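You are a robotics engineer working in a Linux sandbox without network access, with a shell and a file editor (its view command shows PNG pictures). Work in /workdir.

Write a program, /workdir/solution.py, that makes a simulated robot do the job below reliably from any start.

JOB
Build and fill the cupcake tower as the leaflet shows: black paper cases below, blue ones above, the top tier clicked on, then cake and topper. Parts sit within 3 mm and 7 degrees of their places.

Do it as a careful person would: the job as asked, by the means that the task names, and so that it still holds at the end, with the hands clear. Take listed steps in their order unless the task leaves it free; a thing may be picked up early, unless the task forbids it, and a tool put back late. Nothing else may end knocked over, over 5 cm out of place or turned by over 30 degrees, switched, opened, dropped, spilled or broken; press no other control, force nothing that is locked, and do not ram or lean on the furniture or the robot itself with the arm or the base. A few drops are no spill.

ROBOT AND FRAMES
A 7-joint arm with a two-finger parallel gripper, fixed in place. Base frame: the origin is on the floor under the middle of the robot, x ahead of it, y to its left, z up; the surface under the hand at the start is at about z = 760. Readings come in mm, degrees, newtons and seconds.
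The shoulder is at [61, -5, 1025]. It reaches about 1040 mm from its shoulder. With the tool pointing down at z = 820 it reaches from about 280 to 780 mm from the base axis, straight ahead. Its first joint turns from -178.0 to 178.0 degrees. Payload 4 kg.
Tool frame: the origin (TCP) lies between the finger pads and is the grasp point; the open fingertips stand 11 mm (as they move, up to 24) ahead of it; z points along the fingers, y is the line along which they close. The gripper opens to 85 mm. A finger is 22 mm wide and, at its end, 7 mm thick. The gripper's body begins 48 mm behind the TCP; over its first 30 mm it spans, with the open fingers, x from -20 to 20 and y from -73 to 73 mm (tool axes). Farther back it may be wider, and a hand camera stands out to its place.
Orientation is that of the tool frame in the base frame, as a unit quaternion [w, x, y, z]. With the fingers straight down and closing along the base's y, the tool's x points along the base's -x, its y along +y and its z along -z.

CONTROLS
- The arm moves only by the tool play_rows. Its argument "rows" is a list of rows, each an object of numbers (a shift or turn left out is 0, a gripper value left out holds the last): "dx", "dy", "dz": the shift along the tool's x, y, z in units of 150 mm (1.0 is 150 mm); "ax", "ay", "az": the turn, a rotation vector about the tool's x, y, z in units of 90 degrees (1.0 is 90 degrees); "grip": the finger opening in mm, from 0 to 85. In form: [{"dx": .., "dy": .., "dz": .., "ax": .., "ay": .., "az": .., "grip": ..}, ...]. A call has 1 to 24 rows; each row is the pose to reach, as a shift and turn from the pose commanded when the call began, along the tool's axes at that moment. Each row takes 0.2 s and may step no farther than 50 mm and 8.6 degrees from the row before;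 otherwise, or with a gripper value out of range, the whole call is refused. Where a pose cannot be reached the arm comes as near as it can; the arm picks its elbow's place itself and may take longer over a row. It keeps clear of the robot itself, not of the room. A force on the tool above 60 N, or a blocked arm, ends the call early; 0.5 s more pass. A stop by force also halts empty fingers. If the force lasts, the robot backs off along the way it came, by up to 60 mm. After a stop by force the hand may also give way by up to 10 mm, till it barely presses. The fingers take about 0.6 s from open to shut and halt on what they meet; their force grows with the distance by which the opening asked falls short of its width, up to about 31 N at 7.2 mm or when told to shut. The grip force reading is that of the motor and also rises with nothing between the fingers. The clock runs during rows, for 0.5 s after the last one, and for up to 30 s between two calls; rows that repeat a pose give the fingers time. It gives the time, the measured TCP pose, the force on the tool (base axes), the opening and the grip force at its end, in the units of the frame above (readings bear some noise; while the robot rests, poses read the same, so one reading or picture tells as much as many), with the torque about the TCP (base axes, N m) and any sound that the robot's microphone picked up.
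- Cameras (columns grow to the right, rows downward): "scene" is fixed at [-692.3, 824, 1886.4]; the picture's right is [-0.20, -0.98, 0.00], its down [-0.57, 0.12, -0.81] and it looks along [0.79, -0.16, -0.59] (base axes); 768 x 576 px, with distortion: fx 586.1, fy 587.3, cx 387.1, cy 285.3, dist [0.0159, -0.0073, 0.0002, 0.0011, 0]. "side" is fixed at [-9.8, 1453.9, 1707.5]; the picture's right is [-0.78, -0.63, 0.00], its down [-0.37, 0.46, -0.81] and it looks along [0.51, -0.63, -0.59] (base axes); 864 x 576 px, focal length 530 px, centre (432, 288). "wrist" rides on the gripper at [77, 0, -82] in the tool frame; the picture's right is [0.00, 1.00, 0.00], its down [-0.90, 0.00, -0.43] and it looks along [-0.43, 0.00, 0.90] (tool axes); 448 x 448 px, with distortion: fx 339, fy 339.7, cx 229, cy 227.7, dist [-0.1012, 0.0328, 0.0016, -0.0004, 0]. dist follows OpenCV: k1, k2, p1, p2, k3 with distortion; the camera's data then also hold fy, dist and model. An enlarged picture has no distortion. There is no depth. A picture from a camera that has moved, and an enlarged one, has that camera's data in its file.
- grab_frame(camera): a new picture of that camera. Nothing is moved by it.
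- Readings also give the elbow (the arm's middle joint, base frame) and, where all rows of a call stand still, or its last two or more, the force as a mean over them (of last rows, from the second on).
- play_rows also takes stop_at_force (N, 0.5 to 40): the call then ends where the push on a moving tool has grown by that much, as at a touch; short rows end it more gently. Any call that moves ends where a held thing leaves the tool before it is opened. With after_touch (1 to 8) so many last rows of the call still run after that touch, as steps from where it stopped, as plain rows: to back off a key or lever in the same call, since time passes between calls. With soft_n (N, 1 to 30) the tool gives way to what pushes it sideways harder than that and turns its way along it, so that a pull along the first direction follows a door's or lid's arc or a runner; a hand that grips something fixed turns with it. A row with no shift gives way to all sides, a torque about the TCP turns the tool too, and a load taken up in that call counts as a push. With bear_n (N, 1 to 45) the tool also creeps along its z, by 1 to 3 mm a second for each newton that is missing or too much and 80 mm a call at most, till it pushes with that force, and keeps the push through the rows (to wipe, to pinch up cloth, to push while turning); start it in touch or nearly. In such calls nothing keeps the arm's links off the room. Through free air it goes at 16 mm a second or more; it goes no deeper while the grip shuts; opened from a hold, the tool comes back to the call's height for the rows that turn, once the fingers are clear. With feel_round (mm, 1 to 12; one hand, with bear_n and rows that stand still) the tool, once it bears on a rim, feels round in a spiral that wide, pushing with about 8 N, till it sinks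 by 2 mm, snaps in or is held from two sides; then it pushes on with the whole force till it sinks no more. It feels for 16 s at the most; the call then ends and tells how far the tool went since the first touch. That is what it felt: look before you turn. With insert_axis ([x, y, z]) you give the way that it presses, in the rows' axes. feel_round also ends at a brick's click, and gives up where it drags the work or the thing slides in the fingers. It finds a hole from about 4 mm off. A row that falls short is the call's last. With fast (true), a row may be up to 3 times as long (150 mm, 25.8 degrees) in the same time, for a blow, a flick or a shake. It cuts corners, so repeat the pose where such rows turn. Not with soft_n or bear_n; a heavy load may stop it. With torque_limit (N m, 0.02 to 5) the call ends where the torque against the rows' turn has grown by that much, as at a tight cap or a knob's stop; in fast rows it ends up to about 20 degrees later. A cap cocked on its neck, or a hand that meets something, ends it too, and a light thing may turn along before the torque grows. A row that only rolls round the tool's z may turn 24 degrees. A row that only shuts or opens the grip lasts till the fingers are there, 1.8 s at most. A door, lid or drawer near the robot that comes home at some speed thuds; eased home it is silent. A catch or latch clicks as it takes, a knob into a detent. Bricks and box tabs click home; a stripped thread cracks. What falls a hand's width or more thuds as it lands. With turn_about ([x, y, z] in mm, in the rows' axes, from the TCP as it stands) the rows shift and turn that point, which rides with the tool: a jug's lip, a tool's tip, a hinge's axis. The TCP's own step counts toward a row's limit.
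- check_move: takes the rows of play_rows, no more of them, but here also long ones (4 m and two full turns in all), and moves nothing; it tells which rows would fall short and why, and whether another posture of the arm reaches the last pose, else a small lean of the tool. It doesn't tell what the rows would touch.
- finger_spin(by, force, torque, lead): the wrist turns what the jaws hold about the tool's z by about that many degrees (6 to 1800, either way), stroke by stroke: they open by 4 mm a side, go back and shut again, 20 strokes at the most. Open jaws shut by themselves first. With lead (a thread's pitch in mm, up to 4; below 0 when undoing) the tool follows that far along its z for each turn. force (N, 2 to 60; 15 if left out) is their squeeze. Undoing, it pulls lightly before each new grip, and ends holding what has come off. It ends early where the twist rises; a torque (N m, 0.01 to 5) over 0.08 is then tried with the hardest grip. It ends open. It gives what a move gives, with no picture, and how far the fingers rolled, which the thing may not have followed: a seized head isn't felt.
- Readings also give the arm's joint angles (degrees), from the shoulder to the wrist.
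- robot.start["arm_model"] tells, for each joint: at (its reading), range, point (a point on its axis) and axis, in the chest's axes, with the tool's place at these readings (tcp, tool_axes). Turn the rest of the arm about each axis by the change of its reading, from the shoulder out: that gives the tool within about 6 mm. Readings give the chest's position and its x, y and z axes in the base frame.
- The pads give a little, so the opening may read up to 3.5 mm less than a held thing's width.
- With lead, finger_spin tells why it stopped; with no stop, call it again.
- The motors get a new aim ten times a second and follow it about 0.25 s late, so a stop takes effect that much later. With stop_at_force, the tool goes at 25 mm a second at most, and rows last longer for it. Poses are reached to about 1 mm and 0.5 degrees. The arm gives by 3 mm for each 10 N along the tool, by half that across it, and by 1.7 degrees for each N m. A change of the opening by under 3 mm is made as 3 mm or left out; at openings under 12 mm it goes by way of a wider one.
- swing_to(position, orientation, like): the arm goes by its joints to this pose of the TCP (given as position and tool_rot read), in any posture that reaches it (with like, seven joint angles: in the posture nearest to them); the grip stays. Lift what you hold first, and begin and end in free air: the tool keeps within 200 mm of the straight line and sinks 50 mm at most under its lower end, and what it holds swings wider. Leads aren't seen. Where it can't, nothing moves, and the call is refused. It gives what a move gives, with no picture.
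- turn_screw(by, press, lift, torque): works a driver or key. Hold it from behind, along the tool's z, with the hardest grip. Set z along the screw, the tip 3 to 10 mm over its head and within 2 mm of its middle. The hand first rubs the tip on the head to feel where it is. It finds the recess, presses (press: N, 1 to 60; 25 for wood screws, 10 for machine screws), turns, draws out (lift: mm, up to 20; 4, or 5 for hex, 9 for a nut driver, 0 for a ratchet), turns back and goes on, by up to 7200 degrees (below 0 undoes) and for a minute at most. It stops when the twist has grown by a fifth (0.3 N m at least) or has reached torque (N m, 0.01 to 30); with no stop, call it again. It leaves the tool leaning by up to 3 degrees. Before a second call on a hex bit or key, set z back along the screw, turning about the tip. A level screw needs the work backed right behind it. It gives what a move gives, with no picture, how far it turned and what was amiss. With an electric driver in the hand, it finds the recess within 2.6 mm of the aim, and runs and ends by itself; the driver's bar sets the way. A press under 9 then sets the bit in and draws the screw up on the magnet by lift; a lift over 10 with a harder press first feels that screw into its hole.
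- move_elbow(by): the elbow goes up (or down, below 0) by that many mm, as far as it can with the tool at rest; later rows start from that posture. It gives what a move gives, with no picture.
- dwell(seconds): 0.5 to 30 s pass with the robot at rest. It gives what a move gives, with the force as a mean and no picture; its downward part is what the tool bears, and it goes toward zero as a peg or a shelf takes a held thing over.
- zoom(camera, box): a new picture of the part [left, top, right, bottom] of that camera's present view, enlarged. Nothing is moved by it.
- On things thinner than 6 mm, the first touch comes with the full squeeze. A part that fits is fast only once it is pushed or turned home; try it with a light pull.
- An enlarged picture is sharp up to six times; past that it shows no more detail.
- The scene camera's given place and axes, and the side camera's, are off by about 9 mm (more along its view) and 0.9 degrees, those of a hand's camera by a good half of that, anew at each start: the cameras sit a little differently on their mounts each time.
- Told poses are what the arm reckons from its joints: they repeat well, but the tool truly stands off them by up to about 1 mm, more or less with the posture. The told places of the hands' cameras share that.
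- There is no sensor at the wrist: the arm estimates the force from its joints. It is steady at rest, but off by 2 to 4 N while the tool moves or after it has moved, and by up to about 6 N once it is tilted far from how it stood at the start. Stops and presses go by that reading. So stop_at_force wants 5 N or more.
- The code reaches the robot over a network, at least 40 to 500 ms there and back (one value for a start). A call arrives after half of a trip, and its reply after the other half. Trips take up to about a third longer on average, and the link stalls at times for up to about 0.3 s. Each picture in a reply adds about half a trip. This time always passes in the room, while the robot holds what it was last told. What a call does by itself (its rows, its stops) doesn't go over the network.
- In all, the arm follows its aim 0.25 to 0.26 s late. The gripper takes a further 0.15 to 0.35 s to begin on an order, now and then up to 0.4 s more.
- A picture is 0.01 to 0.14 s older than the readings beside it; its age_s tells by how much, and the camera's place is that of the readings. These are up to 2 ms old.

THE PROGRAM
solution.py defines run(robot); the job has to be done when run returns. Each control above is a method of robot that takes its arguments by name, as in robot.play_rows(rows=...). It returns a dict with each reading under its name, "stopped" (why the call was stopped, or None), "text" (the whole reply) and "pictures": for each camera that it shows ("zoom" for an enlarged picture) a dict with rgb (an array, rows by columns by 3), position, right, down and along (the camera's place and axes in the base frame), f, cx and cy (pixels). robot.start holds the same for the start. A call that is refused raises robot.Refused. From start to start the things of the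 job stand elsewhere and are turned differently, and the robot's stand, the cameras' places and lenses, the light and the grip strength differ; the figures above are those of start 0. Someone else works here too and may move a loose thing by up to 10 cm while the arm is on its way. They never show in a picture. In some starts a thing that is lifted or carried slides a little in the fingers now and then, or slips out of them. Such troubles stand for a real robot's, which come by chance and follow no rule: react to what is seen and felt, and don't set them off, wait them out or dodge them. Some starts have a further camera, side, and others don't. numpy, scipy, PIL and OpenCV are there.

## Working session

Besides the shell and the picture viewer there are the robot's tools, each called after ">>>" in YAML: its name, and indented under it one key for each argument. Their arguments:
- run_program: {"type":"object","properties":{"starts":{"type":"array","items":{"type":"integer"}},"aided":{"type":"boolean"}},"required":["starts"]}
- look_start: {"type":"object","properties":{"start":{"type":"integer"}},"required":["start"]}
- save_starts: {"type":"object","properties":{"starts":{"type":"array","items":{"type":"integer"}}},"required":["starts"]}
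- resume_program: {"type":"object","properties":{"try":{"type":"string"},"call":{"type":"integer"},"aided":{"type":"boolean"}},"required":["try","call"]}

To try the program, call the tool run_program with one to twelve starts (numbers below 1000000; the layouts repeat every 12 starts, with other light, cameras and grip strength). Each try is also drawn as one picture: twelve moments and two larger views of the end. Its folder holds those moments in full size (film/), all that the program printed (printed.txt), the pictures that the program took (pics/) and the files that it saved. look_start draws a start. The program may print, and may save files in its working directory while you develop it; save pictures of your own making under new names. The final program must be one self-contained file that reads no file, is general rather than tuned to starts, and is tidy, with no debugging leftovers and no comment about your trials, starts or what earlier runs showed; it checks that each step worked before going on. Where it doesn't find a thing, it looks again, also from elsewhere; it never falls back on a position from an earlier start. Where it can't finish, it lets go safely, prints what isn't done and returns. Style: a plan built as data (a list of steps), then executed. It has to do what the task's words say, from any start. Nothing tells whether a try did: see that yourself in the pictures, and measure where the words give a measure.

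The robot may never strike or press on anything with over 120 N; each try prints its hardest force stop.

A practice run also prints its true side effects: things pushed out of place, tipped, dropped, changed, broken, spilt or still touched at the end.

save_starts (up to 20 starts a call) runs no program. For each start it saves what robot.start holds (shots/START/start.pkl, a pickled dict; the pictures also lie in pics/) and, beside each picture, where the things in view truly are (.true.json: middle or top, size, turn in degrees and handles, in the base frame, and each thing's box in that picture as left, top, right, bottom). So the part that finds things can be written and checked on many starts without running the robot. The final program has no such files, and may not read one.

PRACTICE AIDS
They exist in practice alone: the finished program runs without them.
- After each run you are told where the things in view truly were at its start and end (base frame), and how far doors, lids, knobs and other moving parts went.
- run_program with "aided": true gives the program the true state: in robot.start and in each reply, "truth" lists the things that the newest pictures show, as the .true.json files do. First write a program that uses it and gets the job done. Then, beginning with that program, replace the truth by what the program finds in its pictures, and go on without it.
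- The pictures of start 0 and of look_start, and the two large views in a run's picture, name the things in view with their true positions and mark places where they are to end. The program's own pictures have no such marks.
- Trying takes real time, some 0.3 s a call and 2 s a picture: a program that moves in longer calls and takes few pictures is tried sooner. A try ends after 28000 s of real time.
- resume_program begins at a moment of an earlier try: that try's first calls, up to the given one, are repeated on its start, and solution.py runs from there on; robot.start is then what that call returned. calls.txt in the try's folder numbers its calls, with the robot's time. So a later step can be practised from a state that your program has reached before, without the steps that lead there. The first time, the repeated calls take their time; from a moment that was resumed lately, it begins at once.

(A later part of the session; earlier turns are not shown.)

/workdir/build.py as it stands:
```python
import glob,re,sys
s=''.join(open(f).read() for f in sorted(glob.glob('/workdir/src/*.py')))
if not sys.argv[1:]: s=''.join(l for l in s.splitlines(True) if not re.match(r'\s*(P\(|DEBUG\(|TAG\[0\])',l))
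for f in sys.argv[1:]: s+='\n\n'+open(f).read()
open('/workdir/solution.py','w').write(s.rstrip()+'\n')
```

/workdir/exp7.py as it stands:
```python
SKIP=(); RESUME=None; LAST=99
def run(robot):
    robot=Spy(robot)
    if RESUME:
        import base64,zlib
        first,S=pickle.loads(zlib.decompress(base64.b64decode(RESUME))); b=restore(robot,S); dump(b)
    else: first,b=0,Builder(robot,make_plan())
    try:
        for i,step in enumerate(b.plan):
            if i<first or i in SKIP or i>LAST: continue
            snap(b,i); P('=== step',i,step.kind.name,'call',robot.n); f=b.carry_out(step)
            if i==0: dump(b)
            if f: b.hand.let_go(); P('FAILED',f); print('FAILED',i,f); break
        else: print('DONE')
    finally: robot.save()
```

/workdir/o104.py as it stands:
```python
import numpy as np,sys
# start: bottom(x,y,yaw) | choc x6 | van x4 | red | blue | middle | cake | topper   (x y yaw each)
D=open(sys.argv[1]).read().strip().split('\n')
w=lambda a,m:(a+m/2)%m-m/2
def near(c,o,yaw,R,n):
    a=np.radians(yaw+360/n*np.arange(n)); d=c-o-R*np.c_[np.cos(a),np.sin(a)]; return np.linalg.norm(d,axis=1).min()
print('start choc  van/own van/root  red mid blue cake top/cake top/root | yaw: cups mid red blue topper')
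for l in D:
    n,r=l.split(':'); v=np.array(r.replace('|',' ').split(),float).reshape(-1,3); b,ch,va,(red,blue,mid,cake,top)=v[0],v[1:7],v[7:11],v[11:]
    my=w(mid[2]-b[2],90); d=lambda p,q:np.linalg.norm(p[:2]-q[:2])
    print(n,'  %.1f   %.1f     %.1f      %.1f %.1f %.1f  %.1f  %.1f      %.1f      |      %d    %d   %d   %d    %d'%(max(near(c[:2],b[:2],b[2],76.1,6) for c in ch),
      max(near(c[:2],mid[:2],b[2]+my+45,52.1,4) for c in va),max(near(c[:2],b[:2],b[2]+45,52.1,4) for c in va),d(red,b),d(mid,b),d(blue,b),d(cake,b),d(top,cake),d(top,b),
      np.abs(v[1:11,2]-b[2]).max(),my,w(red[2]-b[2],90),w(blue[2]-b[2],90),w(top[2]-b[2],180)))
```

```bash
cd /workdir && echo "LAST=1" > /tmp/last.py && python3 build.py dev.py exp7.py /tmp/last.py
```

```text
(no output)
```

>>> run_program:
  starts: [265]
  aided: true

```text
start 265: the program ran to its end; ended at 174 s after 79 calls; force stops 0; side effects: none; picture: runs/074_start265/film.png
truly, at the start (base frame, mm): bottom tier middle [438.0, 496.0, 784.0], turned -46.0 degrees; mini chocolate cupcake middle [314.0, 622.0, 793.0], turned -50.0 degrees; mini chocolate cupcake middle [271.0, 695.0, 793.0], turned -48.0 degrees; mini chocolate cupcake middle [164.0, 703.0, 793.0], turned -81.0 degrees; mini chocolate cupcake middle [262.0, 588.0, 793.0], turned -44.0 degrees; mini chocolate cupcake middle [52.0, 690.0, 793.0], turned 85.0 degrees; mini chocolate cupcake middle [113.0, 616.0, 793.0], turned 156.0 degrees; mini vanilla cupcake middle [222.0, 753.0, 793.0], turned -73.0 degrees; mini vanilla cupcake middle [136.0, 819.0, 793.0], turned -89.0 degrees; mini vanilla cupcake middle [213.0, 645.0, 793.0], turned -69.0 degrees; mini vanilla cupcake middle [208.0, 501.0, 793.0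], turned 170.0 degrees; red banded pillar middle [456.0, 244.0, 806.0], turned 88.0 degrees; blue banded pillar middle [525.0, 205.0, 804.0], turned -43.0 degrees; middle tier middle [595.0, 310.0, 787.0], turned -43.0 degrees; little iced cake middle [570.0, 129.0, 791.0], turned 106.0 degrees; life ring topper middle [655.0, 100.0, 804.0], turned -43.0 degrees
truly, at the end (base frame, mm): bottom tier middle [438.0, 496.0, 784.0], turned -46.0 degrees; mini chocolate cupcake middle [314.0, 622.0, 793.0], turned -50.0 degrees; mini chocolate cupcake middle [271.0, 695.0, 793.0], turned -48.0 degrees; mini chocolate cupcake middle [164.0, 703.0, 793.0], turned -81.0 degrees; mini chocolate cupcake middle [262.0, 588.0, 793.0], turned -44.0 degrees; mini chocolate cupcake middle [52.0, 690.0, 793.0], turned 85.0 degrees; mini chocolate cupcake middle [113.0, 616.0, 793.0], turned 156.0 degrees; mini vanilla cupcake middle [222.0, 753.0, 793.0], turned -73.0 degrees; mini vanilla cupcake middle [136.0, 819.0, 793.0], turned -89.0 degrees; mini vanilla cupcake middle [213.0, 645.0, 793.0], turned -69.0 degrees; mini vanilla cupcake middle [208.0, 501.0, 793.0], turned 170.0 degrees; red banded pillar middle [438.0, 496.0, 833.0], turned 43.0 degrees; blue banded pillar middle [525.0, 205.0, 804.0], turned -43.0 degrees; middle tier middle [595.0, 310.0, 787.0], turned -43.0 degrees; little iced cake middle [570.0, 129.0, 791.0], turned 106.0 degrees; life ring topper middle [655.0, 100.0, 804.0], turned -43.0 degrees
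DONE
```

```bash
cd /workdir && cp final_v4.py solution.py && awk '/^=== step 1/,0' runs/074_start265/log.txt | cut -c1-190; for i in 062 071 073 078 085 088 094 095 100; do ls runs/073_start265/pics/${i}_zoom.png 2>/dev/null; done; ls runs/073_start265/pics/*.png | sed -n 28,45p
```

```text
=== step 1 red banded pillar call 58
merits [44.]
  #59 play 4 g=52.0  144.9 [35.3, 643.2, 1066.4] j [85, 54, -29, 20, 19, 106, 65] F [0.5, -0.2, -1.7] o 52.0 0.0  ['mean force: [0.57, -0.14, -1.78]']
  #60 check_move every row is in reach
  #61 play 19   149.3 [459.1, 241.6, 905.2] j [10, 34, -33, 94, 20, 58, 116] F [1.3, 0.3, 0.8] o 52.0 0.0  
  #62 pic 26 hover [137, 115, 317, 295]
measure anded pillar [456.7 243.8 768.4] y0.0 t0.4 d [-2.   2.1 -0.1] [-0.3 -0.3 -0. ] met 1.00 rate 1.01
  #63 play 2   150.5 [455.6, 245.4, 886.5] j [11, 35, -32, 96, 22, 55, 114] F [2.7, 1.3, -0.3] o 52.0 0.0  
  #64 play 5  {'stop_at_force': 7} 153.3 [456.3, 244.2, 831.4] j [13, 40, -29, 99, 26, 48, 111] F [0.7, 1.0, 0.7] o 52.0 0.1  
  #65 play 4 g=0.0  155.0 [456.4, 243.9, 831.2] j [13, 40, -29, 99, 26, 48, 111] F [0.8, 0.8, 1.1] o 30.7 37.7  ['mean force: [0.72, 0.85, 1.21]']
  #66 play 4   156.4 [456.6, 244.6, 859.6] j [12, 37, -31, 97, 24, 52, 112] F [0.1, -0.1, -0.9] o 30.7 37.5  
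  #67 play 3   157.6 [456.2, 244.2, 911.9] j [10, 33, -33, 94, 21, 60, 115] F [1.2, 0.0, -1.4] o 30.7 37.9  
  #68 play 13   160.8 [439.0, 496.2, 911.8] j [45, 51, -20, 54, 16, 77, 59] F [1.3, -0.5, -1.1] o 30.7 37.4  
  #69 play 1   161.5 [439.4, 496.8, 896.3] j [44, 52, -20, 55, 16, 75, 59] F [1.1, 1.2, 1.6] o 30.7 37.8  
  #70 pic 27 load [78, 126, 382, 430]
load anded pillar [-1.   0.3 63.5] y164.9 t179.0 d [-1.   0.   0.7] [-0.1 -0.9 -0. ] met 1.00 rate 0.00
peg yaw 0.0
  #71 pic 28 base [0, 0, 448, 448]
measure bottom tier [438.8 496.6 758.9] y-44.9 t0.1 d [-0.6 -0.2 -0.6] [-0.1 -0.   0. ] met 0.80 rate 0.89
  #72 play 2  {'stop_at_force': 8} 163.5 [438.5, 496.3, 874.7] j [44, 53, -20, 58, 15, 72, 59] F [2.6, 1.7, 1.0] o 30.7 37.5  
  #73 play 2  {'stop_at_force': 6} 164.8 [438.9, 496.1, 858.5] j [44, 54, -20, 59, 16, 70, 58] F [0.1, -1.2, 0.1] o 30.7 37.2  
short 0.11428473001842576
  #74 play 4 g=44.0  166.5 [438.5, 495.9, 857.3] j [44, 54, -20, 59, 16, 70, 58] F [1.2, -0.6, -1.9] o 44.5 0.1  ['mean force: [0.66, -0.73, -1.33]']
  #75 play 7   168.5 [439.0, 495.4, 932.7] j [44, 50, -20, 52, 15, 80, 60] F [0.3, 1.5, 0.0] o 44.5 0.2  
  #76 pic 29 after [140, 116, 320, 296]
  #77 play 14   172.0 [341.1, 483.1, 978.9] j [52, 33, -28, 82, 37, 65, 98] F [3.1, 2.0, 0.5] o 44.0 0.0  
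  #78 play 4 g=85.0  173.9 [340.9, 482.7, 978.2] j [52, 33, -28, 82, 37, 65, 98] F [1.3, 1.2, 0.2] o 85.1 0.0  ['mean force: [1.72, 1.29, 0.39]']
  #79 pic 30 after [163, 159, 289, 285]
measure anded pillar [438.4 496.8 796.5] y-44.9 t0.9 d [-0.1  0.5  1.6] [ 0.3 -0.9 -0. ] met 0.98 rate 1.00
judge [-0.7  0.1  1.6] turn 0.9
runs/073_start265/pics/062_zoom.png
runs/073_start265/pics/071_zoom.png
runs/073_start265/pics/073_zoom.png
runs/073_start265/pics/078_zoom.png
runs/073_start265/pics/088_zoom.png
runs/073_start265/pics/094_zoom.png
runs/073_start265/pics/100_zoom.png
runs/073_start265/pics/071_zoom.png
runs/073_start265/pics/073_zoom.png
runs/073_start265/pics/078_zoom.png
runs/073_start265/pics/088_zoom.png
runs/073_start265/pics/089_zoom.png
runs/073_start265/pics/094_zoom.png
runs/073_start265/pics/098_zoom.png
runs/073_start265/pics/100_zoom.png
runs/073_start265/pics/105_zoom.png
runs/073_start265/pics/108_zoom.png
runs/073_start265/pics/115_zoom.png
runs/073_start265/pics/116_zoom.png
runs/073_start265/pics/121_zoom.png
runs/073_start265/pics/127_zoom.png
runs/073_start265/pics/131_zoom.png
runs/073_start265/pics/143_zoom.png
runs/073_start265/pics/144_zoom.png
runs/073_start265/pics/150_zoom.png
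```

```bash
cd /workdir && md5sum solution.py final_v4.py
```

```text
2b80c8dac2ce8b9d4841a963e76985e1  solution.py
2b80c8dac2ce8b9d4841a963e76985e1  final_v4.py
```

>>> run_program:
  starts: [272,273,274,275,276,277,278,279,280,281,282,283]

```text
start 272: the program ran to its end; ended at 888 s after 439 calls; force stops 0; side effects: none; picture: runs/075_start272/film.png
truly, at the start (base frame, mm): bottom tier middle [445.0, 476.0, 784.0], turned -48.0 degrees; mini chocolate cupcake middle [192.0, 785.0, 793.0], turned -80.0 degrees; mini chocolate cupcake middle [300.0, 677.0, 793.0], turned -43.0 degrees; mini chocolate cupcake middle [185.0, 667.0, 793.0], turned -110.0 degrees; mini chocolate cupcake middle [298.0, 557.0, 793.0], turned 45.0 degrees; mini chocolate cupcake middle [65.0, 687.0, 793.0], turned 47.0 degrees; mini chocolate cupcake middle [141.0, 564.0, 793.0], turned -72.0 degrees; mini vanilla cupcake middle [246.0, 731.0, 793.0], turned -68.0 degrees; mini vanilla cupcake middle [139.0, 731.0, 793.0], turned -31.0 degrees; mini vanilla cupcake middle [246.0, 624.0, 793.0], turned -64.0 degrees; mini vanilla cupcake middle [246.0, 516.0, 793.0], turned -27.0 degrees; red banded pillar middle [566.0, 144.0, 806.0], turned -87.0 degrees; blue banded pillar middle [757.0, 60.0, 776.0], turned -134.0 degrees; middle tier middle [599.0, 295.0, 787.0], turned -45.0 degrees; little iced cake middle [648.0, 155.0, 791.0], turned 134.0 degrees; life ring topper middle [651.0, 83.0, 804.0], turned -45.0 degrees
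truly, at the end (base frame, mm): bottom tier middle [445.0, 476.0, 784.0], turned -47.0 degrees; mini chocolate cupcake middle [422.0, 404.0, 807.0], turned -47.0 degrees; mini chocolate cupcake middle [370.0, 460.0, 807.0], turned -48.0 degrees; mini chocolate cupcake middle [393.0, 532.0, 807.0], turned -47.0 degrees; mini chocolate cupcake middle [496.0, 421.0, 807.0], turned -46.0 degrees; mini chocolate cupcake middle [520.0, 492.0, 807.0], turned -49.0 degrees; mini chocolate cupcake middle [467.0, 547.0, 807.0], turned -47.0 degrees; mini vanilla cupcake middle [497.0, 475.0, 887.0], turned -47.0 degrees; mini vanilla cupcake middle [444.0, 425.0, 887.0], turned -50.0 degrees; mini vanilla cupcake middle [394.0, 477.0, 887.0], turned -47.0 degrees; mini vanilla cupcake middle [446.0, 528.0, 887.0], turned -46.0 degrees; red banded pillar middle [445.0, 476.0, 833.0], turned -48.0 degrees; blue banded pillar middle [445.0, 476.0, 917.0], turned -48.0 degrees; middle tier middle [445.0, 476.0, 876.0], turned -46.0 degrees; little iced cake middle [445.0, 475.0, 986.0], turned 131.0 degrees; life ring topper middle [445.0, 474.0, 1023.0], turned -47.0 degrees
The tower is built, and each part was seen to sit right.

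start 273: the program ran to its end; ended at 851 s after 451 calls; force stops 0; side effects: none; picture: runs/075_start273/film.png
truly, at the start (base frame, mm): bottom tier middle [446.0, 415.0, 784.0], turned -45.0 degrees; mini chocolate cupcake middle [122.0, 746.0, 793.0], turned -79.0 degrees; mini chocolate cupcake middle [232.0, 641.0, 793.0], turned -42.0 degrees; mini chocolate cupcake middle [80.0, 581.0, 793.0], turned -17.0 degrees; mini chocolate cupcake middle [301.0, 548.0, 793.0], turned 37.0 degrees; mini chocolate cupcake middle [17.0, 636.0, 793.0], turned -71.0 degrees; mini chocolate cupcake middle [127.0, 531.0, 793.0], turned -34.0 degrees; mini vanilla cupcake middle [126.0, 638.0, 793.0], turned -171.0 degrees; mini vanilla cupcake middle [42.0, 703.0, 793.0], turned -129.0 degrees; mini vanilla cupcake middle [179.0, 586.0, 793.0], turned -63.0 degrees; mini vanilla cupcake middle [228.0, 406.0, 781.0], turned -175.0 degrees; red banded pillar middle [460.0, 162.0, 806.0], turned 102.0 degrees; blue banded pillar middle [533.0, 130.0, 804.0], turned -42.0 degrees; middle tier middle [601.0, 235.0, 787.0], turned -42.0 degrees; little iced cake middle [595.0, 64.0, 791.0], turned 172.0 degrees; life ring topper middle [663.0, 26.0, 804.0], turned -42.0 degrees
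truly, at the end (base frame, mm): bottom tier middle [446.0, 415.0, 784.0], turned -45.0 degrees; mini chocolate cupcake middle [426.0, 341.0, 807.0], turned -43.0 degrees; mini chocolate cupcake middle [499.0, 361.0, 807.0], turned -45.0 degrees; mini chocolate cupcake middle [372.0, 395.0, 807.0], turned -45.0 degrees; mini chocolate cupcake middle [519.0, 434.0, 807.0], turned -47.0 degrees; mini chocolate cupcake middle [466.0, 489.0, 807.0], turned -46.0 degrees; mini chocolate cupcake middle [392.0, 469.0, 807.0], turned -46.0 degrees; mini vanilla cupcake middle [447.0, 466.0, 887.0], turned -44.0 degrees; mini vanilla cupcake middle [445.0, 363.0, 887.0], turned -46.0 degrees; mini vanilla cupcake middle [394.0, 415.0, 887.0], turned -45.0 degrees; mini vanilla cupcake middle [497.0, 413.0, 887.0], turned -44.0 degrees; red banded pillar middle [446.0, 415.0, 833.0], turned 135.0 degrees; blue banded pillar middle [446.0, 415.0, 917.0], turned -134.0 degrees; middle tier middle [446.0, 415.0, 876.0], turned -46.0 degrees; little iced cake middle [446.0, 414.0, 986.0], turned 169.0 degrees; life ring topper middle [448.0, 414.0, 1023.0], turned -45.0 degrees
The tower is built, and each part was seen to sit right.

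start 274: the program ran to its end; ended at 903 s after 448 calls; force stops 0; side effects: none; picture: runs/075_start274/film.png
truly, at the start (base frame, mm): bottom tier middle [507.0, 418.0, 784.0], turned -49.0 degrees; mini chocolate cupcake middle [178.0, 728.0, 793.0], turned 6.0 degrees; mini chocolate cupcake middle [326.0, 634.0, 793.0], turned -40.0 degrees; mini chocolate cupcake middle [218.0, 628.0, 793.0], turned -73.0 degrees; mini chocolate cupcake middle [362.0, 518.0, 793.0], turned -106.0 degrees; mini chocolate cupcake middle [152.0, 585.0, 793.0], turned -166.0 degrees; mini chocolate cupcake middle [210.0, 505.0, 793.0], turned 73.0 degrees; mini vanilla cupcake middle [269.0, 684.0, 793.0], turned -65.0 degrees; mini vanilla cupcake middle [36.0, 664.0, 781.0], turned 55.0 degrees; mini vanilla cupcake middle [275.0, 577.0, 793.0], turned -61.0 degrees; mini vanilla cupcake middle [297.0, 456.0, 793.0], turned -72.0 degrees; red banded pillar middle [543.0, 197.0, 806.0], turned -45.0 degrees; blue banded pillar middle [593.0, 115.0, 804.0], turned 135.0 degrees; middle tier middle [662.0, 253.0, 787.0], turned -45.0 degrees; little iced cake middle [655.0, 78.0, 791.0], turned -147.0 degrees; life ring topper middle [714.0, 41.0, 804.0], turned -45.0 degrees
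truly, at the end (base frame, mm): bottom tier middle [507.0, 418.0, 784.0], turned -49.0 degrees; mini chocolate cupcake middle [483.0, 347.0, 807.0], turned -49.0 degrees; mini chocolate cupcake middle [532.0, 491.0, 807.0], turned -49.0 degrees; mini chocolate cupcake middle [433.0, 403.0, 807.0], turned -48.0 degrees; mini chocolate cupcake middle [557.0, 361.0, 807.0], turned -49.0 degrees; mini chocolate cupcake middle [581.0, 435.0, 807.0], turned -49.0 degrees; mini chocolate cupcake middle [457.0, 476.0, 807.0], turned -50.0 degrees; mini vanilla cupcake middle [504.0, 368.0, 887.0], turned -49.0 degrees; mini vanilla cupcake middle [560.0, 416.0, 887.0], turned -49.0 degrees; mini vanilla cupcake middle [456.0, 421.0, 887.0], turned -48.0 degrees; mini vanilla cupcake middle [511.0, 470.0, 887.0], turned -48.0 degrees; red banded pillar middle [507.0, 419.0, 833.0], turned 42.0 degrees; blue banded pillar middle [507.0, 419.0, 917.0], turned -136.0 degrees; middle tier middle [507.0, 419.0, 876.0], turned -48.0 degrees; little iced cake middle [507.0, 419.0, 986.0], turned -141.0 degrees; life ring topper middle [508.0, 420.0, 1023.0], turned -49.0 degrees
The tower is built, and each part was seen to sit right.

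start 275: the program ran to its end; ended at 922 s after 482 calls; force stops 0; side effects: none; picture: runs/075_start275/film.png
truly, at the start (base frame, mm): bottom tier middle [492.0, 429.0, 784.0], turned -43.0 degrees; mini chocolate cupcake middle [228.0, 750.0, 793.0], turned -80.0 degrees; mini chocolate cupcake middle [335.0, 642.0, 793.0], turned -43.0 degrees; mini chocolate cupcake middle [228.0, 642.0, 793.0], turned -76.0 degrees; mini chocolate cupcake middle [165.0, 565.0, 793.0], turned 39.0 degrees; mini chocolate cupcake middle [100.0, 602.0, 793.0], turned 114.0 degrees; mini chocolate cupcake middle [224.0, 479.0, 793.0], turned 30.0 degrees; mini vanilla cupcake middle [298.0, 448.0, 793.0], turned -50.0 degrees; mini vanilla cupcake middle [174.0, 696.0, 793.0], turned -31.0 degrees; mini vanilla cupcake middle [281.0, 588.0, 793.0], turned -64.0 degrees; mini vanilla cupcake middle [337.0, 519.0, 793.0], turned 171.0 degrees; red banded pillar middle [461.0, 260.0, 776.0], turned -132.0 degrees; blue banded pillar middle [577.0, 120.0, 804.0], turned 175.0 degrees; middle tier middle [652.0, 254.0, 787.0], turned -43.0 degrees; little iced cake middle [676.0, 114.0, 791.0], turned -43.0 degrees; life ring topper middle [712.0, 45.0, 804.0], turned -43.0 degrees
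truly, at the end (base frame, mm): bottom tier middle [492.0, 429.0, 784.0], turned -43.0 degrees; mini chocolate cupcake middle [475.0, 355.0, 807.0], turned -42.0 degrees; mini chocolate cupcake middle [419.0, 406.0, 807.0], turned -43.0 degrees; mini chocolate cupcake middle [547.0, 377.0, 807.0], turned -41.0 degrees; mini chocolate cupcake middle [508.0, 502.0, 807.0], turned -43.0 degrees; mini chocolate cupcake middle [436.0, 480.0, 807.0], turned -43.0 degrees; mini chocolate cupcake middle [565.0, 451.0, 807.0], turned -42.0 degrees; mini vanilla cupcake middle [440.0, 428.0, 887.0], turned -44.0 degrees; mini vanilla cupcake middle [544.0, 430.0, 887.0], turned -44.0 degrees; mini vanilla cupcake middle [492.0, 378.0, 887.0], turned -45.0 degrees; mini vanilla cupcake middle [490.0, 483.0, 887.0], turned -45.0 degrees; red banded pillar middle [492.0, 429.0, 833.0], turned -44.0 degrees; blue banded pillar middle [492.0, 429.0, 917.0], turned -138.0 degrees; middle tier middle [492.0, 429.0, 876.0], turned -44.0 degrees; little iced cake middle [491.0, 429.0, 986.0], turned -38.0 degrees; life ring topper middle [491.0, 428.0, 1023.0], turned -42.0 degrees
Looking again, as the cupcake in a black case has slipped.
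The tower is built, and each part was seen to sit right.

start 276: the program ran to its end; ended at 961 s after 435 calls; force stops 0; side effects: none; picture: runs/075_start276/film.png
truly, at the start (base frame, mm): bottom tier middle [424.0, 473.0, 784.0], turned -43.0 degrees; mini chocolate cupcake middle [163.0, 811.0, 793.0], turned -79.0 degrees; mini chocolate cupcake middle [272.0, 705.0, 793.0], turned -42.0 degrees; mini chocolate cupcake middle [119.0, 661.0, 793.0], turned -17.0 degrees; mini chocolate cupcake middle [297.0, 603.0, 793.0], turned 36.0 degrees; mini chocolate cupcake middle [26.0, 704.0, 793.0], turned 47.0 degrees; mini chocolate cupcake middle [166.0, 596.0, 793.0], turned -34.0 degrees; mini vanilla cupcake middle [217.0, 758.0, 793.0], turned -67.0 degrees; mini vanilla cupcake middle [110.0, 756.0, 793.0], turned -30.0 degrees; mini vanilla cupcake middle [219.0, 650.0, 793.0], turned -63.0 degrees; mini vanilla cupcake middle [196.0, 523.0, 793.0], turned 65.0 degrees; red banded pillar middle [537.0, 206.0, 806.0], turned 37.0 degrees; blue banded pillar middle [409.0, 278.0, 795.0], turned 32.0 degrees; middle tier middle [605.0, 307.0, 787.0], turned -46.0 degrees; little iced cake middle [583.0, 139.0, 791.0], turned 9.0 degrees; life ring topper middle [654.0, 94.0, 804.0], turned -46.0 degrees
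truly, at the end (base frame, mm): bottom tier middle [424.0, 473.0, 784.0], turned -43.0 degrees; mini chocolate cupcake middle [408.0, 399.0, 807.0], turned -42.0 degrees; mini chocolate cupcake middle [351.0, 449.0, 807.0], turned -43.0 degrees; mini chocolate cupcake middle [480.0, 422.0, 807.0], turned -42.0 degrees; mini chocolate cupcake middle [497.0, 496.0, 807.0], turned -43.0 degrees; mini chocolate cupcake middle [367.0, 524.0, 807.0], turned -42.0 degrees; mini chocolate cupcake middle [440.0, 547.0, 807.0], turned -44.0 degrees; mini vanilla cupcake middle [475.0, 475.0, 887.0], turned -42.0 degrees; mini vanilla cupcake middle [428.0, 421.0, 887.0], turned -43.0 degrees; mini vanilla cupcake middle [421.0, 524.0, 887.0], turned -41.0 degrees; mini vanilla cupcake middle [373.0, 469.0, 887.0], turned -43.0 degrees; red banded pillar middle [424.0, 473.0, 833.0], turned 139.0 degrees; blue banded pillar middle [424.0, 472.0, 917.0], turned 136.0 degrees; middle tier middle [425.0, 472.0, 876.0], turned -41.0 degrees; little iced cake middle [424.0, 472.0, 986.0], turned 11.0 degrees; life ring topper middle [425.0, 474.0, 1023.0], turned -43.0 degrees
The tower is built, and each part was seen to sit right.

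start 277: the program ran to its end; ended at 988 s after 427 calls; force stops 0; side effects: none; picture: runs/075_start277/film.png
truly, at the start (base frame, mm): bottom tier middle [438.0, 496.0, 784.0], turned -46.0 degrees; mini chocolate cupcake middle [314.0, 622.0, 793.0], turned -50.0 degrees; mini chocolate cupcake middle [271.0, 695.0, 793.0], turned -48.0 degrees; mini chocolate cupcake middle [164.0, 703.0, 793.0], turned -81.0 degrees; mini chocolate cupcake middle [262.0, 587.0, 793.0], turned -44.0 degrees; mini chocolate cupcake middle [52.0, 690.0, 793.0], turned 85.0 degrees; mini chocolate cupcake middle [113.0, 616.0, 793.0], turned 156.0 degrees; mini vanilla cupcake middle [222.0, 752.0, 793.0], turned -73.0 degrees; mini vanilla cupcake middle [136.0, 819.0, 793.0], turned -89.0 degrees; mini vanilla cupcake middle [213.0, 645.0, 793.0], turned -69.0 degrees; mini vanilla cupcake middle [208.0, 501.0, 793.0], turned 170.0 degrees; red banded pillar middle [457.0, 244.0, 806.0], turned 88.0 degrees; blue banded pillar middle [525.0, 205.0, 804.0], turned -43.0 degrees; middle tier middle [595.0, 310.0, 787.0], turned -43.0 degrees; little iced cake middle [570.0, 128.0, 791.0], turned 106.0 degrees; life ring topper middle [655.0, 100.0, 804.0], turned -43.0 degrees
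truly, at the end (base frame, mm): bottom tier middle [438.0, 496.0, 784.0], turned -46.0 degrees; mini chocolate cupcake middle [460.0, 569.0, 807.0], turned -45.0 degrees; mini chocolate cupcake middle [365.0, 477.0, 807.0], turned -49.0 degrees; mini chocolate cupcake middle [417.0, 422.0, 807.0], turned -45.0 degrees; mini chocolate cupcake middle [384.0, 550.0, 807.0], turned -46.0 degrees; mini chocolate cupcake middle [512.0, 515.0, 807.0], turned -47.0 degrees; mini chocolate cupcake middle [491.0, 442.0, 807.0], turned -46.0 degrees; mini vanilla cupcake middle [437.0, 444.0, 887.0], turned -45.0 degrees; mini vanilla cupcake middle [491.0, 496.0, 887.0], turned -46.0 degrees; mini vanilla cupcake middle [387.0, 497.0, 887.0], turned -46.0 degrees; mini vanilla cupcake middle [438.0, 547.0, 887.0], turned -45.0 degrees; red banded pillar middle [438.0, 496.0, 833.0], turned 134.0 degrees; blue banded pillar middle [439.0, 496.0, 917.0], turned 43.0 degrees; middle tier middle [439.0, 496.0, 876.0], turned -46.0 degrees; little iced cake middle [439.0, 496.0, 986.0], turned 106.0 degrees; life ring topper middle [438.0, 494.0, 1023.0], turned -45.0 degrees
The tower is built, and each part was seen to sit right.

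start 278: the program ran to its end; ended at 1078 s after 500 calls; force stops 0; side effects: none; picture: runs/075_start278/film.png
truly, at the start (base frame, mm): bottom tier middle [492.0, 411.0, 784.0], turned -43.0 degrees; mini chocolate cupcake middle [177.0, 581.0, 793.0], turned -140.0 degrees; mini chocolate cupcake middle [329.0, 623.0, 793.0], turned 144.0 degrees; mini chocolate cupcake middle [227.0, 642.0, 793.0], turned -76.0 degrees; mini chocolate cupcake middle [369.0, 539.0, 793.0], turned 13.0 degrees; mini chocolate cupcake middle [75.0, 629.0, 793.0], turned 81.0 degrees; mini chocolate cupcake middle [227.0, 535.0, 793.0], turned -35.0 degrees; mini vanilla cupcake middle [281.0, 696.0, 793.0], turned -68.0 degrees; mini vanilla cupcake middle [146.0, 788.0, 781.0], turned 88.0 degrees; mini vanilla cupcake middle [123.0, 701.0, 793.0], turned -157.0 degrees; mini vanilla cupcake middle [323.0, 470.0, 793.0], turned -29.0 degrees; red banded pillar middle [541.0, 192.0, 806.0], turned 51.0 degrees; blue banded pillar middle [605.0, 123.0, 804.0], turned -48.0 degrees; middle tier middle [685.0, 220.0, 787.0], turned -48.0 degrees; little iced cake middle [695.0, 78.0, 791.0], turned -48.0 degrees; life ring topper middle [724.0, 5.0, 804.0], turned -48.0 degrees
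truly, at the end (base frame, mm): bottom tier middle [492.0, 411.0, 784.0], turned -43.0 degrees; mini chocolate cupcake middle [419.0, 390.0, 807.0], turned -44.0 degrees; mini chocolate cupcake middle [548.0, 360.0, 807.0], turned -42.0 degrees; mini chocolate cupcake middle [475.0, 338.0, 807.0], turned -42.0 degrees; mini chocolate cupcake middle [436.0, 463.0, 807.0], turned -42.0 degrees; mini chocolate cupcake middle [565.0, 434.0, 807.0], turned -44.0 degrees; mini chocolate cupcake middle [509.0, 486.0, 807.0], turned -44.0 degrees; mini vanilla cupcake middle [493.0, 360.0, 887.0], turned -45.0 degrees; mini vanilla cupcake middle [542.0, 412.0, 887.0], turned -43.0 degrees; mini vanilla cupcake middle [440.0, 410.0, 887.0], turned -42.0 degrees; mini vanilla cupcake middle [490.0, 463.0, 887.0], turned -43.0 degrees; red banded pillar middle [492.0, 411.0, 833.0], turned 137.0 degrees; blue banded pillar middle [492.0, 411.0, 917.0], turned -133.0 degrees; middle tier middle [492.0, 411.0, 876.0], turned -44.0 degrees; little iced cake middle [492.0, 410.0, 986.0], turned -47.0 degrees; life ring topper middle [493.0, 411.0, 1023.0], turned -43.0 degrees
The tower is built, and each part was seen to sit right.

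start 279: the program ran to its end; ended at 1111 s after 505 calls; force stops 0; side effects: none; picture: runs/075_start279/film.png
truly, at the start (base frame, mm): bottom tier middle [366.0, 477.0, 784.0], turned -44.0 degrees; mini chocolate cupcake middle [100.0, 807.0, 793.0], turned -84.0 degrees; mini chocolate cupcake middle [198.0, 692.0, 793.0], turned -47.0 degrees; mini chocolate cupcake middle [28.0, 654.0, 793.0], turned 17.0 degrees; mini chocolate cupcake middle [190.0, 585.0, 793.0], turned -43.0 degrees; mini chocolate cupcake middle [-53.0, 787.0, 781.0], turned -138.0 degrees; mini chocolate cupcake middle [83.0, 593.0, 793.0], turned -39.0 degrees; mini vanilla cupcake middle [149.0, 749.0, 793.0], turned -72.0 degrees; mini vanilla cupcake middle [70.0, 727.0, 793.0], turned -153.0 degrees; mini vanilla cupcake middle [141.0, 642.0, 793.0], turned -68.0 degrees; mini vanilla cupcake middle [157.0, 508.0, 793.0], turned -52.0 degrees; red banded pillar middle [406.0, 250.0, 806.0], turned 46.0 degrees; blue banded pillar middle [448.0, 222.0, 804.0], turned -45.0 degrees; middle tier middle [521.0, 323.0, 787.0], turned -45.0 degrees; little iced cake middle [475.0, 132.0, 788.0], turned 95.0 degrees; life ring topper middle [573.0, 111.0, 804.0], turned -45.0 degrees
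truly, at the end (base frame, mm): bottom tier middle [366.0, 477.0, 784.0], turned -44.0 degrees; mini chocolate cupcake middle [293.0, 456.0, 807.0], turned -44.0 degrees; mini chocolate cupcake middle [312.0, 531.0, 807.0], turned -44.0 degrees; mini chocolate cupcake middle [420.0, 424.0, 807.0], turned -43.0 degrees; mini chocolate cupcake middle [440.0, 499.0, 807.0], turned -42.0 degrees; mini chocolate cupcake middle [348.0, 403.0, 807.0], turned -44.0 degrees; mini chocolate cupcake middle [384.0, 551.0, 807.0], turned -44.0 degrees; mini vanilla cupcake middle [369.0, 426.0, 887.0], turned -42.0 degrees; mini vanilla cupcake middle [418.0, 479.0, 887.0], turned -42.0 degrees; mini vanilla cupcake middle [315.0, 473.0, 887.0], turned -43.0 degrees; mini vanilla cupcake middle [363.0, 529.0, 887.0], turned -42.0 degrees; red banded pillar middle [366.0, 477.0, 833.0], turned -41.0 degrees; blue banded pillar middle [367.0, 477.0, 917.0], turned -135.0 degrees; middle tier middle [367.0, 477.0, 876.0], turned -42.0 degrees; little iced cake middle [366.0, 477.0, 986.0], turned 13.0 degrees; life ring topper middle [365.0, 477.0, 1023.0], turned -44.0 degrees
The tower is built, and each part was seen to sit right.

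start 280: the program ran to its end; ended at 831 s after 438 calls; force stops 0; side effects: none; picture: runs/075_start280/film.png
truly, at the start (base frame, mm): bottom tier middle [463.0, 449.0, 784.0], turned -46.0 degrees; mini chocolate cupcake middle [180.0, 664.0, 793.0], turned -127.0 degrees; mini chocolate cupcake middle [296.0, 666.0, 793.0], turned -44.0 degrees; mini chocolate cupcake middle [196.0, 526.0, 793.0], turned -66.0 degrees; mini chocolate cupcake middle [341.0, 593.0, 793.0], turned 49.0 degrees; mini chocolate cupcake middle [39.0, 670.0, 793.0], turned -10.0 degrees; mini chocolate cupcake middle [127.0, 620.0, 793.0], turned -139.0 degrees; mini vanilla cupcake middle [243.0, 721.0, 793.0], turned -69.0 degrees; mini vanilla cupcake middle [136.0, 723.0, 793.0], turned -32.0 degrees; mini vanilla cupcake middle [272.0, 563.0, 793.0], turned -15.0 degrees; mini vanilla cupcake middle [280.0, 438.0, 781.0], turned 38.0 degrees; red banded pillar middle [486.0, 231.0, 806.0], turned -179.0 degrees; blue banded pillar middle [542.0, 194.0, 804.0], turned -36.0 degrees; middle tier middle [631.0, 269.0, 787.0], turned -43.0 degrees; little iced cake middle [608.0, 87.0, 791.0], turned -23.0 degrees; life ring topper middle [691.0, 59.0, 804.0], turned -43.0 degrees
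truly, at the end (base frame, mm): bottom tier middle [463.0, 449.0, 784.0], turned -46.0 degrees; mini chocolate cupcake middle [388.0, 431.0, 807.0], turned -48.0 degrees; mini chocolate cupcake middle [441.0, 375.0, 807.0], turned -47.0 degrees; mini chocolate cupcake middle [410.0, 504.0, 807.0], turned -46.0 degrees; mini chocolate cupcake middle [484.0, 522.0, 807.0], turned -47.0 degrees; mini chocolate cupcake middle [515.0, 394.0, 807.0], turned -45.0 degrees; mini chocolate cupcake middle [535.0, 467.0, 807.0], turned -47.0 degrees; mini vanilla cupcake middle [461.0, 397.0, 887.0], turned -46.0 degrees; mini vanilla cupcake middle [411.0, 449.0, 887.0], turned -46.0 degrees; mini vanilla cupcake middle [463.0, 500.0, 887.0], turned -47.0 degrees; mini vanilla cupcake middle [514.0, 448.0, 887.0], turned -46.0 degrees; red banded pillar middle [463.0, 449.0, 833.0], turned -135.0 degrees; blue banded pillar middle [462.0, 449.0, 917.0], turned 48.0 degrees; middle tier middle [462.0, 449.0, 876.0], turned -46.0 degrees; little iced cake middle [462.0, 448.0, 986.0], turned -24.0 degrees; life ring topper middle [460.0, 448.0, 1023.0], turned -46.0 degrees
The tower is built, and each part was seen to sit right.

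start 281: the program ran to its end; ended at 823 s after 431 calls; force stops 0; side effects: none; picture: runs/075_start281/film.png
truly, at the start (base frame, mm): bottom tier middle [388.0, 460.0, 784.0], turned -51.0 degrees; mini chocolate cupcake middle [-21.0, 694.0, 793.0], turned -89.0 degrees; mini chocolate cupcake middle [205.0, 669.0, 793.0], turned -44.0 degrees; mini chocolate cupcake middle [79.0, 642.0, 793.0], turned 56.0 degrees; mini chocolate cupcake middle [200.0, 551.0, 793.0], turned -178.0 degrees; mini chocolate cupcake middle [47.0, 729.0, 793.0], turned -61.0 degrees; mini chocolate cupcake middle [95.0, 564.0, 793.0], turned -36.0 degrees; mini vanilla cupcake middle [153.0, 724.0, 793.0], turned -69.0 degrees; mini vanilla cupcake middle [21.0, 599.0, 793.0], turned 67.0 degrees; mini vanilla cupcake middle [150.0, 616.0, 793.0], turned -65.0 degrees; mini vanilla cupcake middle [143.0, 498.0, 793.0], turned 70.0 degrees; red banded pillar middle [493.0, 157.0, 806.0], turned 129.0 degrees; blue banded pillar middle [628.0, 172.0, 804.0], turned -100.0 degrees; middle tier middle [554.0, 279.0, 787.0], turned -45.0 degrees; little iced cake middle [412.0, 227.0, 791.0], turned 49.0 degrees; life ring topper middle [605.0, 67.0, 804.0], turned -45.0 degrees
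truly, at the end (base frame, mm): bottom tier middle [388.0, 460.0, 784.0], turned -51.0 degrees; mini chocolate cupcake middle [313.0, 448.0, 807.0], turned -52.0 degrees; mini chocolate cupcake middle [415.0, 531.0, 807.0], turned -51.0 degrees; mini chocolate cupcake middle [435.0, 401.0, 807.0], turned -51.0 degrees; mini chocolate cupcake middle [463.0, 472.0, 807.0], turned -51.0 degrees; mini chocolate cupcake middle [361.0, 388.0, 807.0], turned -50.0 degrees; mini chocolate cupcake middle [339.0, 519.0, 807.0], turned -52.0 degrees; mini vanilla cupcake middle [440.0, 454.0, 887.0], turned -50.0 degrees; mini vanilla cupcake middle [394.0, 511.0, 887.0], turned -50.0 degrees; mini vanilla cupcake middle [337.0, 465.0, 887.0], turned -51.0 degrees; mini vanilla cupcake middle [382.0, 408.0, 887.0], turned -50.0 degrees; red banded pillar middle [388.0, 460.0, 833.0], turned -140.0 degrees; blue banded pillar middle [388.0, 460.0, 917.0], turned -51.0 degrees; middle tier middle [388.0, 460.0, 876.0], turned -51.0 degrees; little iced cake middle [388.0, 459.0, 986.0], turned 58.0 degrees; life ring topper middle [390.0, 460.0, 1023.0], turned -51.0 degrees
The tower is built, and each part was seen to sit right.

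start 282: the program ran to its end; ended at 859 s after 485 calls; force stops 0; side effects: none; picture: runs/075_start282/film.png
truly, at the start (base frame, mm): bottom tier middle [347.0, 477.0, 784.0], turned -122.0 degrees; mini chocolate cupcake middle [80.0, 810.0, 793.0], turned -77.0 degrees; mini chocolate cupcake middle [192.0, 707.0, 793.0], turned -40.0 degrees; mini chocolate cupcake middle [85.0, 702.0, 793.0], turned -73.0 degrees; mini chocolate cupcake middle [215.0, 618.0, 793.0], turned 131.0 degrees; mini chocolate cupcake middle [-14.0, 675.0, 793.0], turned -11.0 degrees; mini chocolate cupcake middle [64.0, 567.0, 793.0], turned 70.0 degrees; mini vanilla cupcake middle [136.0, 759.0, 793.0], turned -65.0 degrees; mini vanilla cupcake middle [0.0, 780.0, 793.0], turned -161.0 degrees; mini vanilla cupcake middle [117.0, 624.0, 793.0], turned 32.0 degrees; mini vanilla cupcake middle [158.0, 544.0, 793.0], turned 53.0 degrees; red banded pillar middle [395.0, 253.0, 806.0], turned -46.0 degrees; blue banded pillar middle [430.0, 200.0, 804.0], turned 106.0 degrees; middle tier middle [516.0, 307.0, 787.0], turned -46.0 degrees; little iced cake middle [487.0, 161.0, 791.0], turned -136.0 degrees; life ring topper middle [563.0, 94.0, 804.0], turned -46.0 degrees
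truly, at the end (base frame, mm): bottom tier middle [347.0, 477.0, 784.0], turned -122.0 degrees; mini chocolate cupcake middle [270.0, 480.0, 807.0], turned -122.0 degrees; mini chocolate cupcake middle [312.0, 544.0, 807.0], turned -123.0 degrees; mini chocolate cupcake middle [388.0, 541.0, 807.0], turned -122.0 degrees; mini chocolate cupcake middle [423.0, 475.0, 807.0], turned -122.0 degrees; mini chocolate cupcake middle [307.0, 412.0, 807.0], turned -121.0 degrees; mini chocolate cupcake middle [382.0, 411.0, 807.0], turned -121.0 degrees; mini vanilla cupcake middle [397.0, 490.0, 887.0], turned -122.0 degrees; mini vanilla cupcake middle [359.0, 427.0, 887.0], turned -121.0 degrees; mini vanilla cupcake middle [297.0, 465.0, 887.0], turned -122.0 degrees; mini vanilla cupcake middle [335.0, 528.0, 887.0], turned -123.0 degrees; red banded pillar middle [347.0, 477.0, 833.0], turned -32.0 degrees; blue banded pillar middle [347.0, 477.0, 917.0], turned 59.0 degrees; middle tier middle [347.0, 478.0, 876.0], turned -31.0 degrees; little iced cake middle [346.0, 477.0, 986.0], turned -137.0 degrees; life ring topper middle [345.0, 476.0, 1023.0], turned 58.0 degrees
Looking again, as the cupcake in a black case is no longer where it was.
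The tower is built, and each part was seen to sit right.

start 283: the program ran to its end; ended at 1104 s after 546 calls; force stops 0; side effects: none; picture: runs/075_start283/film.png
truly, at the start (base frame, mm): bottom tier middle [525.0, 10.0, 784.0], turned -92.0 degrees; mini chocolate cupcake middle [591.0, 419.0, 793.0], turned -125.0 degrees; mini chocolate cupcake middle [591.0, 267.0, 793.0], turned -88.0 degrees; mini chocolate cupcake middle [407.0, 459.0, 793.0], turned 169.0 degrees; mini chocolate cupcake middle [538.0, 193.0, 793.0], turned 91.0 degrees; mini chocolate cupcake middle [408.0, 373.0, 793.0], turned 5.0 degrees; mini chocolate cupcake middle [429.0, 282.0, 793.0], turned 1.0 degrees; mini vanilla cupcake middle [505.0, 367.0, 793.0], turned 173.0 degrees; mini vanilla cupcake middle [513.0, 440.0, 793.0], turned 118.0 degrees; mini vanilla cupcake middle [515.0, 267.0, 793.0], turned -109.0 degrees; mini vanilla cupcake middle [434.0, 164.0, 793.0], turned 10.0 degrees; red banded pillar middle [426.0, -185.0, 806.0], turned 127.0 degrees; blue banded pillar middle [413.0, -256.0, 804.0], turned 60.0 degrees; middle tier middle [537.0, -225.0, 787.0], turned -93.0 degrees; little iced cake middle [445.0, -333.0, 791.0], turned -93.0 degrees; life ring topper middle [415.0, -405.0, 804.0], turned -93.0 degrees
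truly, at the end (base frame, mm): bottom tier middle [525.0, 10.0, 784.0], turned -92.0 degrees; mini chocolate cupcake middle [458.0, -25.0, 807.0], turned -94.0 degrees; mini chocolate cupcake middle [528.0, 87.0, 807.0], turned -92.0 degrees; mini chocolate cupcake middle [592.0, 47.0, 807.0], turned -92.0 degrees; mini chocolate cupcake middle [522.0, -65.0, 807.0], turned -92.0 degrees; mini chocolate cupcake middle [589.0, -30.0, 807.0], turned -91.0 degrees; mini chocolate cupcake middle [460.0, 51.0, 807.0], turned -94.0 degrees; mini vanilla cupcake middle [562.0, 46.0, 887.0], turned -91.0 degrees; mini vanilla cupcake middle [489.0, 47.0, 887.0], turned -91.0 degrees; mini vanilla cupcake middle [488.0, -25.0, 887.0], turned -93.0 degrees; mini vanilla cupcake middle [561.0, -26.0, 887.0], turned -91.0 degrees; red banded pillar middle [525.0, 10.0, 833.0], turned 176.0 degrees; blue banded pillar middle [525.0, 10.0, 917.0], turned 91.0 degrees; middle tier middle [525.0, 10.0, 876.0], turned -91.0 degrees; little iced cake middle [525.0, 10.0, 986.0], turned -99.0 degrees; life ring topper middle [526.0, 11.0, 1023.0], turned -92.0 degrees
Looking again, as the cupcake in a black case is no longer where it was.
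Looking again, as the cupcake in a blue case has slipped.
The tower is built, and each part was seen to sit right.
```

```bash
cd /workdir; cat > e075.txt <<'E'
272: 445 476 -47|422 404 -47 370 460 -48 393 532 -47 496 421 -46 520 492 -49 467 547 -47|497 475 -47 444 425 -50 394 477 -47 446 528 -46|445 476 -48|445 476 -48|445 476 -46|445 475 131|445 474 -47
273: 446 415 -45|426 341 -43 499 361 -45 372 395 -45 519 434 -47 466 489 -46 392 469 -46|447 466 -44 445 363 -46 394 415 -45 497 413 -44|446 415 135|446 415 -134|446 415 -46|446 414 169|448 414 -45
274: 507 418 -49|483 347 -49 532 491 -49 433 403 -48 557 361 -49 581 435 -49 457 476 -50|504 368 -49 560 416 -49 456 421 -48 511 470 -48|507 419 42|507 419 -136|507 419 -48|507 419 -141|508 420 -49
275: 492 429 -43|475 355 -42 419 406 -43 547 377 -41 508 502 -43 436 480 -43 565 451 -42|440 428 -44 544 430 -44 492 378 -45 490 483 -45|492 429 -44|492 429 -138|492 429 -44|491 429 -38|491 428 -42
276: 424 473 -43|408 399 -42 351 449 -43 480 422 -42 497 496 -43 367 524 -42 440 547 -44|475 475 -42 428 421 -43 421 524 -41 373 469 -43|424 473 139|424 472 136|425 472 -41|424 472 11|425 474 -43
277: 438 496 -46|460 569 -45 365 477 -49 417 422 -45 384 550 -46 512 515 -47 491 442 -46|437 444 -45 491 496 -46 387 497 -46 438 547 -45|438 496 134|439 496 43|439 496 -46|439 496 106|438 494 -45
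278: 492 411 -43|419 390 -44 548 360 -42 475 338 -42 436 463 -42 565 434 -44 509 486 -44|493 360 -45 542 412 -43 440 410 -42 490 463 -43|492 411 137|492 411 -133|492 411 -44|492 410 -47|493 411 -43
279: 366 477 -44|293 456 -44 312 531 -44 420 424 -43 440 499 -42 348 403 -44 384 551 -44|369 426 -42 418 479 -42 315 473 -43 363 529 -42|366 477 -41|367 477 -135|367 477 -42|366 477 13|365 477 -44
280: 463 449 -46|388 431 -48 441 375 -47 410 504 -46 484 522 -47 515 394 -45 535 467 -47|461 397 -46 411 449 -46 463 500 -47 514 448 -46|463 449 -135|462 449 48|462 449 -46|462 448 -24|460 448 -46
281: 388 460 -51|313 448 -52 415 531 -51 435 401 -51 463 472 -51 361 388 -50 339 519 -52|440 454 -50 394 511 -50 337 465 -51 382 408 -50|388 460 -140|388 460 -51|388 460 -51|388 459 58|390 460 -51
282: 347 477 -122|270 480 -122 312 544 -123 388 541 -122 423 475 -122 307 412 -121 382 411 -121|397 490 -122 359 427 -121 297 465 -122 335 528 -123|347 477 -32|347 477 59|347 478 -31|346 477 -137|345 476 58
283: 525 10 -92|458 -25 -94 528 87 -92 592 47 -92 522 -65 -92 589 -30 -91 460 51 -94|562 46 -91 489 47 -91 488 -25 -93 561 -26 -91|525 10 176|525 10 91|525 10 -91|525 10 -99|526 11 -92
E
python3 o104.py e075.txt
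md5sum solution.py final_v4.py runs/073_start260/solution.py runs/075_start283/solution.py; python3 lint.py; grep -n "#" solution.py | grep -iE "trial|run [0-9]|start [0-9]|earlier|debug|todo"; grep -nE "^(import|from) " solution.py; sed -n 1,22p solution.py
```

```text
start choc  van/own van/root  red mid blue cake top/cake top/root | yaw: cups mid red blue topper
272   1.8   1.1     1.3      0.0 0.0 0.0  1.0  1.0      2.0      |      3    1   -1   -1    0
273   0.9   1.5     2.3      0.0 0.0 0.0  1.0  2.0      2.2      |      2    -1   0   1    0
274   2.6   1.6     2.1      1.0 1.0 1.0  1.0  1.4      2.2      |      1    1   1   3    0
275   1.6   2.2     2.1      0.0 0.0 0.0  1.0  1.0      1.4      |      2    -1   -1   -5    1
276   1.8   2.1     2.4      0.0 1.4 1.0  1.0  2.2      1.4      |      2    2   2   -1    0
277   1.4   2.2     1.4      0.0 1.0 1.0  1.0  2.2      2.0      |      3    0   0   -1    1
278   1.3   2.1     2.2      0.0 0.0 0.0  1.0  1.4      1.0      |      2    -1   0   0    0
279   1.4   1.3     3.3      0.0 1.0 1.0  0.0  1.0      1.0      |      2    2   3   -1    0
280   1.9   1.4     1.4      0.0 1.0 1.0  1.4  2.0      3.2      |      2    0   1   4    0
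281   1.1   1.0     1.0      0.0 0.0 0.0  1.0  2.2      2.0      |      1    0   1   0    0
282   1.4   0.8     1.5      0.0 1.0 0.0  1.0  1.4      2.2      |      1    1   0   1    0
283   1.3   1.5     2.2      0.0 0.0 0.0  0.0  1.4      1.4      |      2    1   -2   3    0
2b80c8dac2ce8b9d4841a963e76985e1  solution.py
2b80c8dac2ce8b9d4841a963e76985e1  final_v4.py
2b80c8dac2ce8b9d4841a963e76985e1  runs/073_start260/solution.py
2b80c8dac2ce8b9d4841a963e76985e1  runs/075_start283/solution.py
once []
undefined set()
long []
6:import copy
7:import itertools
8:from collections import Counter
9:from contextlib import suppress
10:from dataclasses import dataclass, field, replace
11:from functools import cached_property
13:import cv2
14:import numpy as np
15:from scipy.ndimage import distance_transform_edt, gaussian_filter1d, map_coordinates
16:from scipy.spatial.transform import Rotation
"""Builds and fills the cupcake tower.

The leaflet is a list of steps (make_plan). Each part is found, and followed in the fingers, by fitting its shape to
enlarged pictures from the hand's camera; a step counts as done once its part is seen to sit right.
"""
import copy
import itertools
from collections import Counter
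from contextlib import suppress
from dataclasses import dataclass, field, replace
from functools import cached_property

import cv2
import numpy as np
from scipy.ndimage import distance_transform_edt, gaussian_filter1d, map_coordinates
from scipy.spatial.transform import Rotation

# ---------------------------------------------------------------- poses (4 x 4; mm, degrees)

X, Y, Z = np.eye(3)
```

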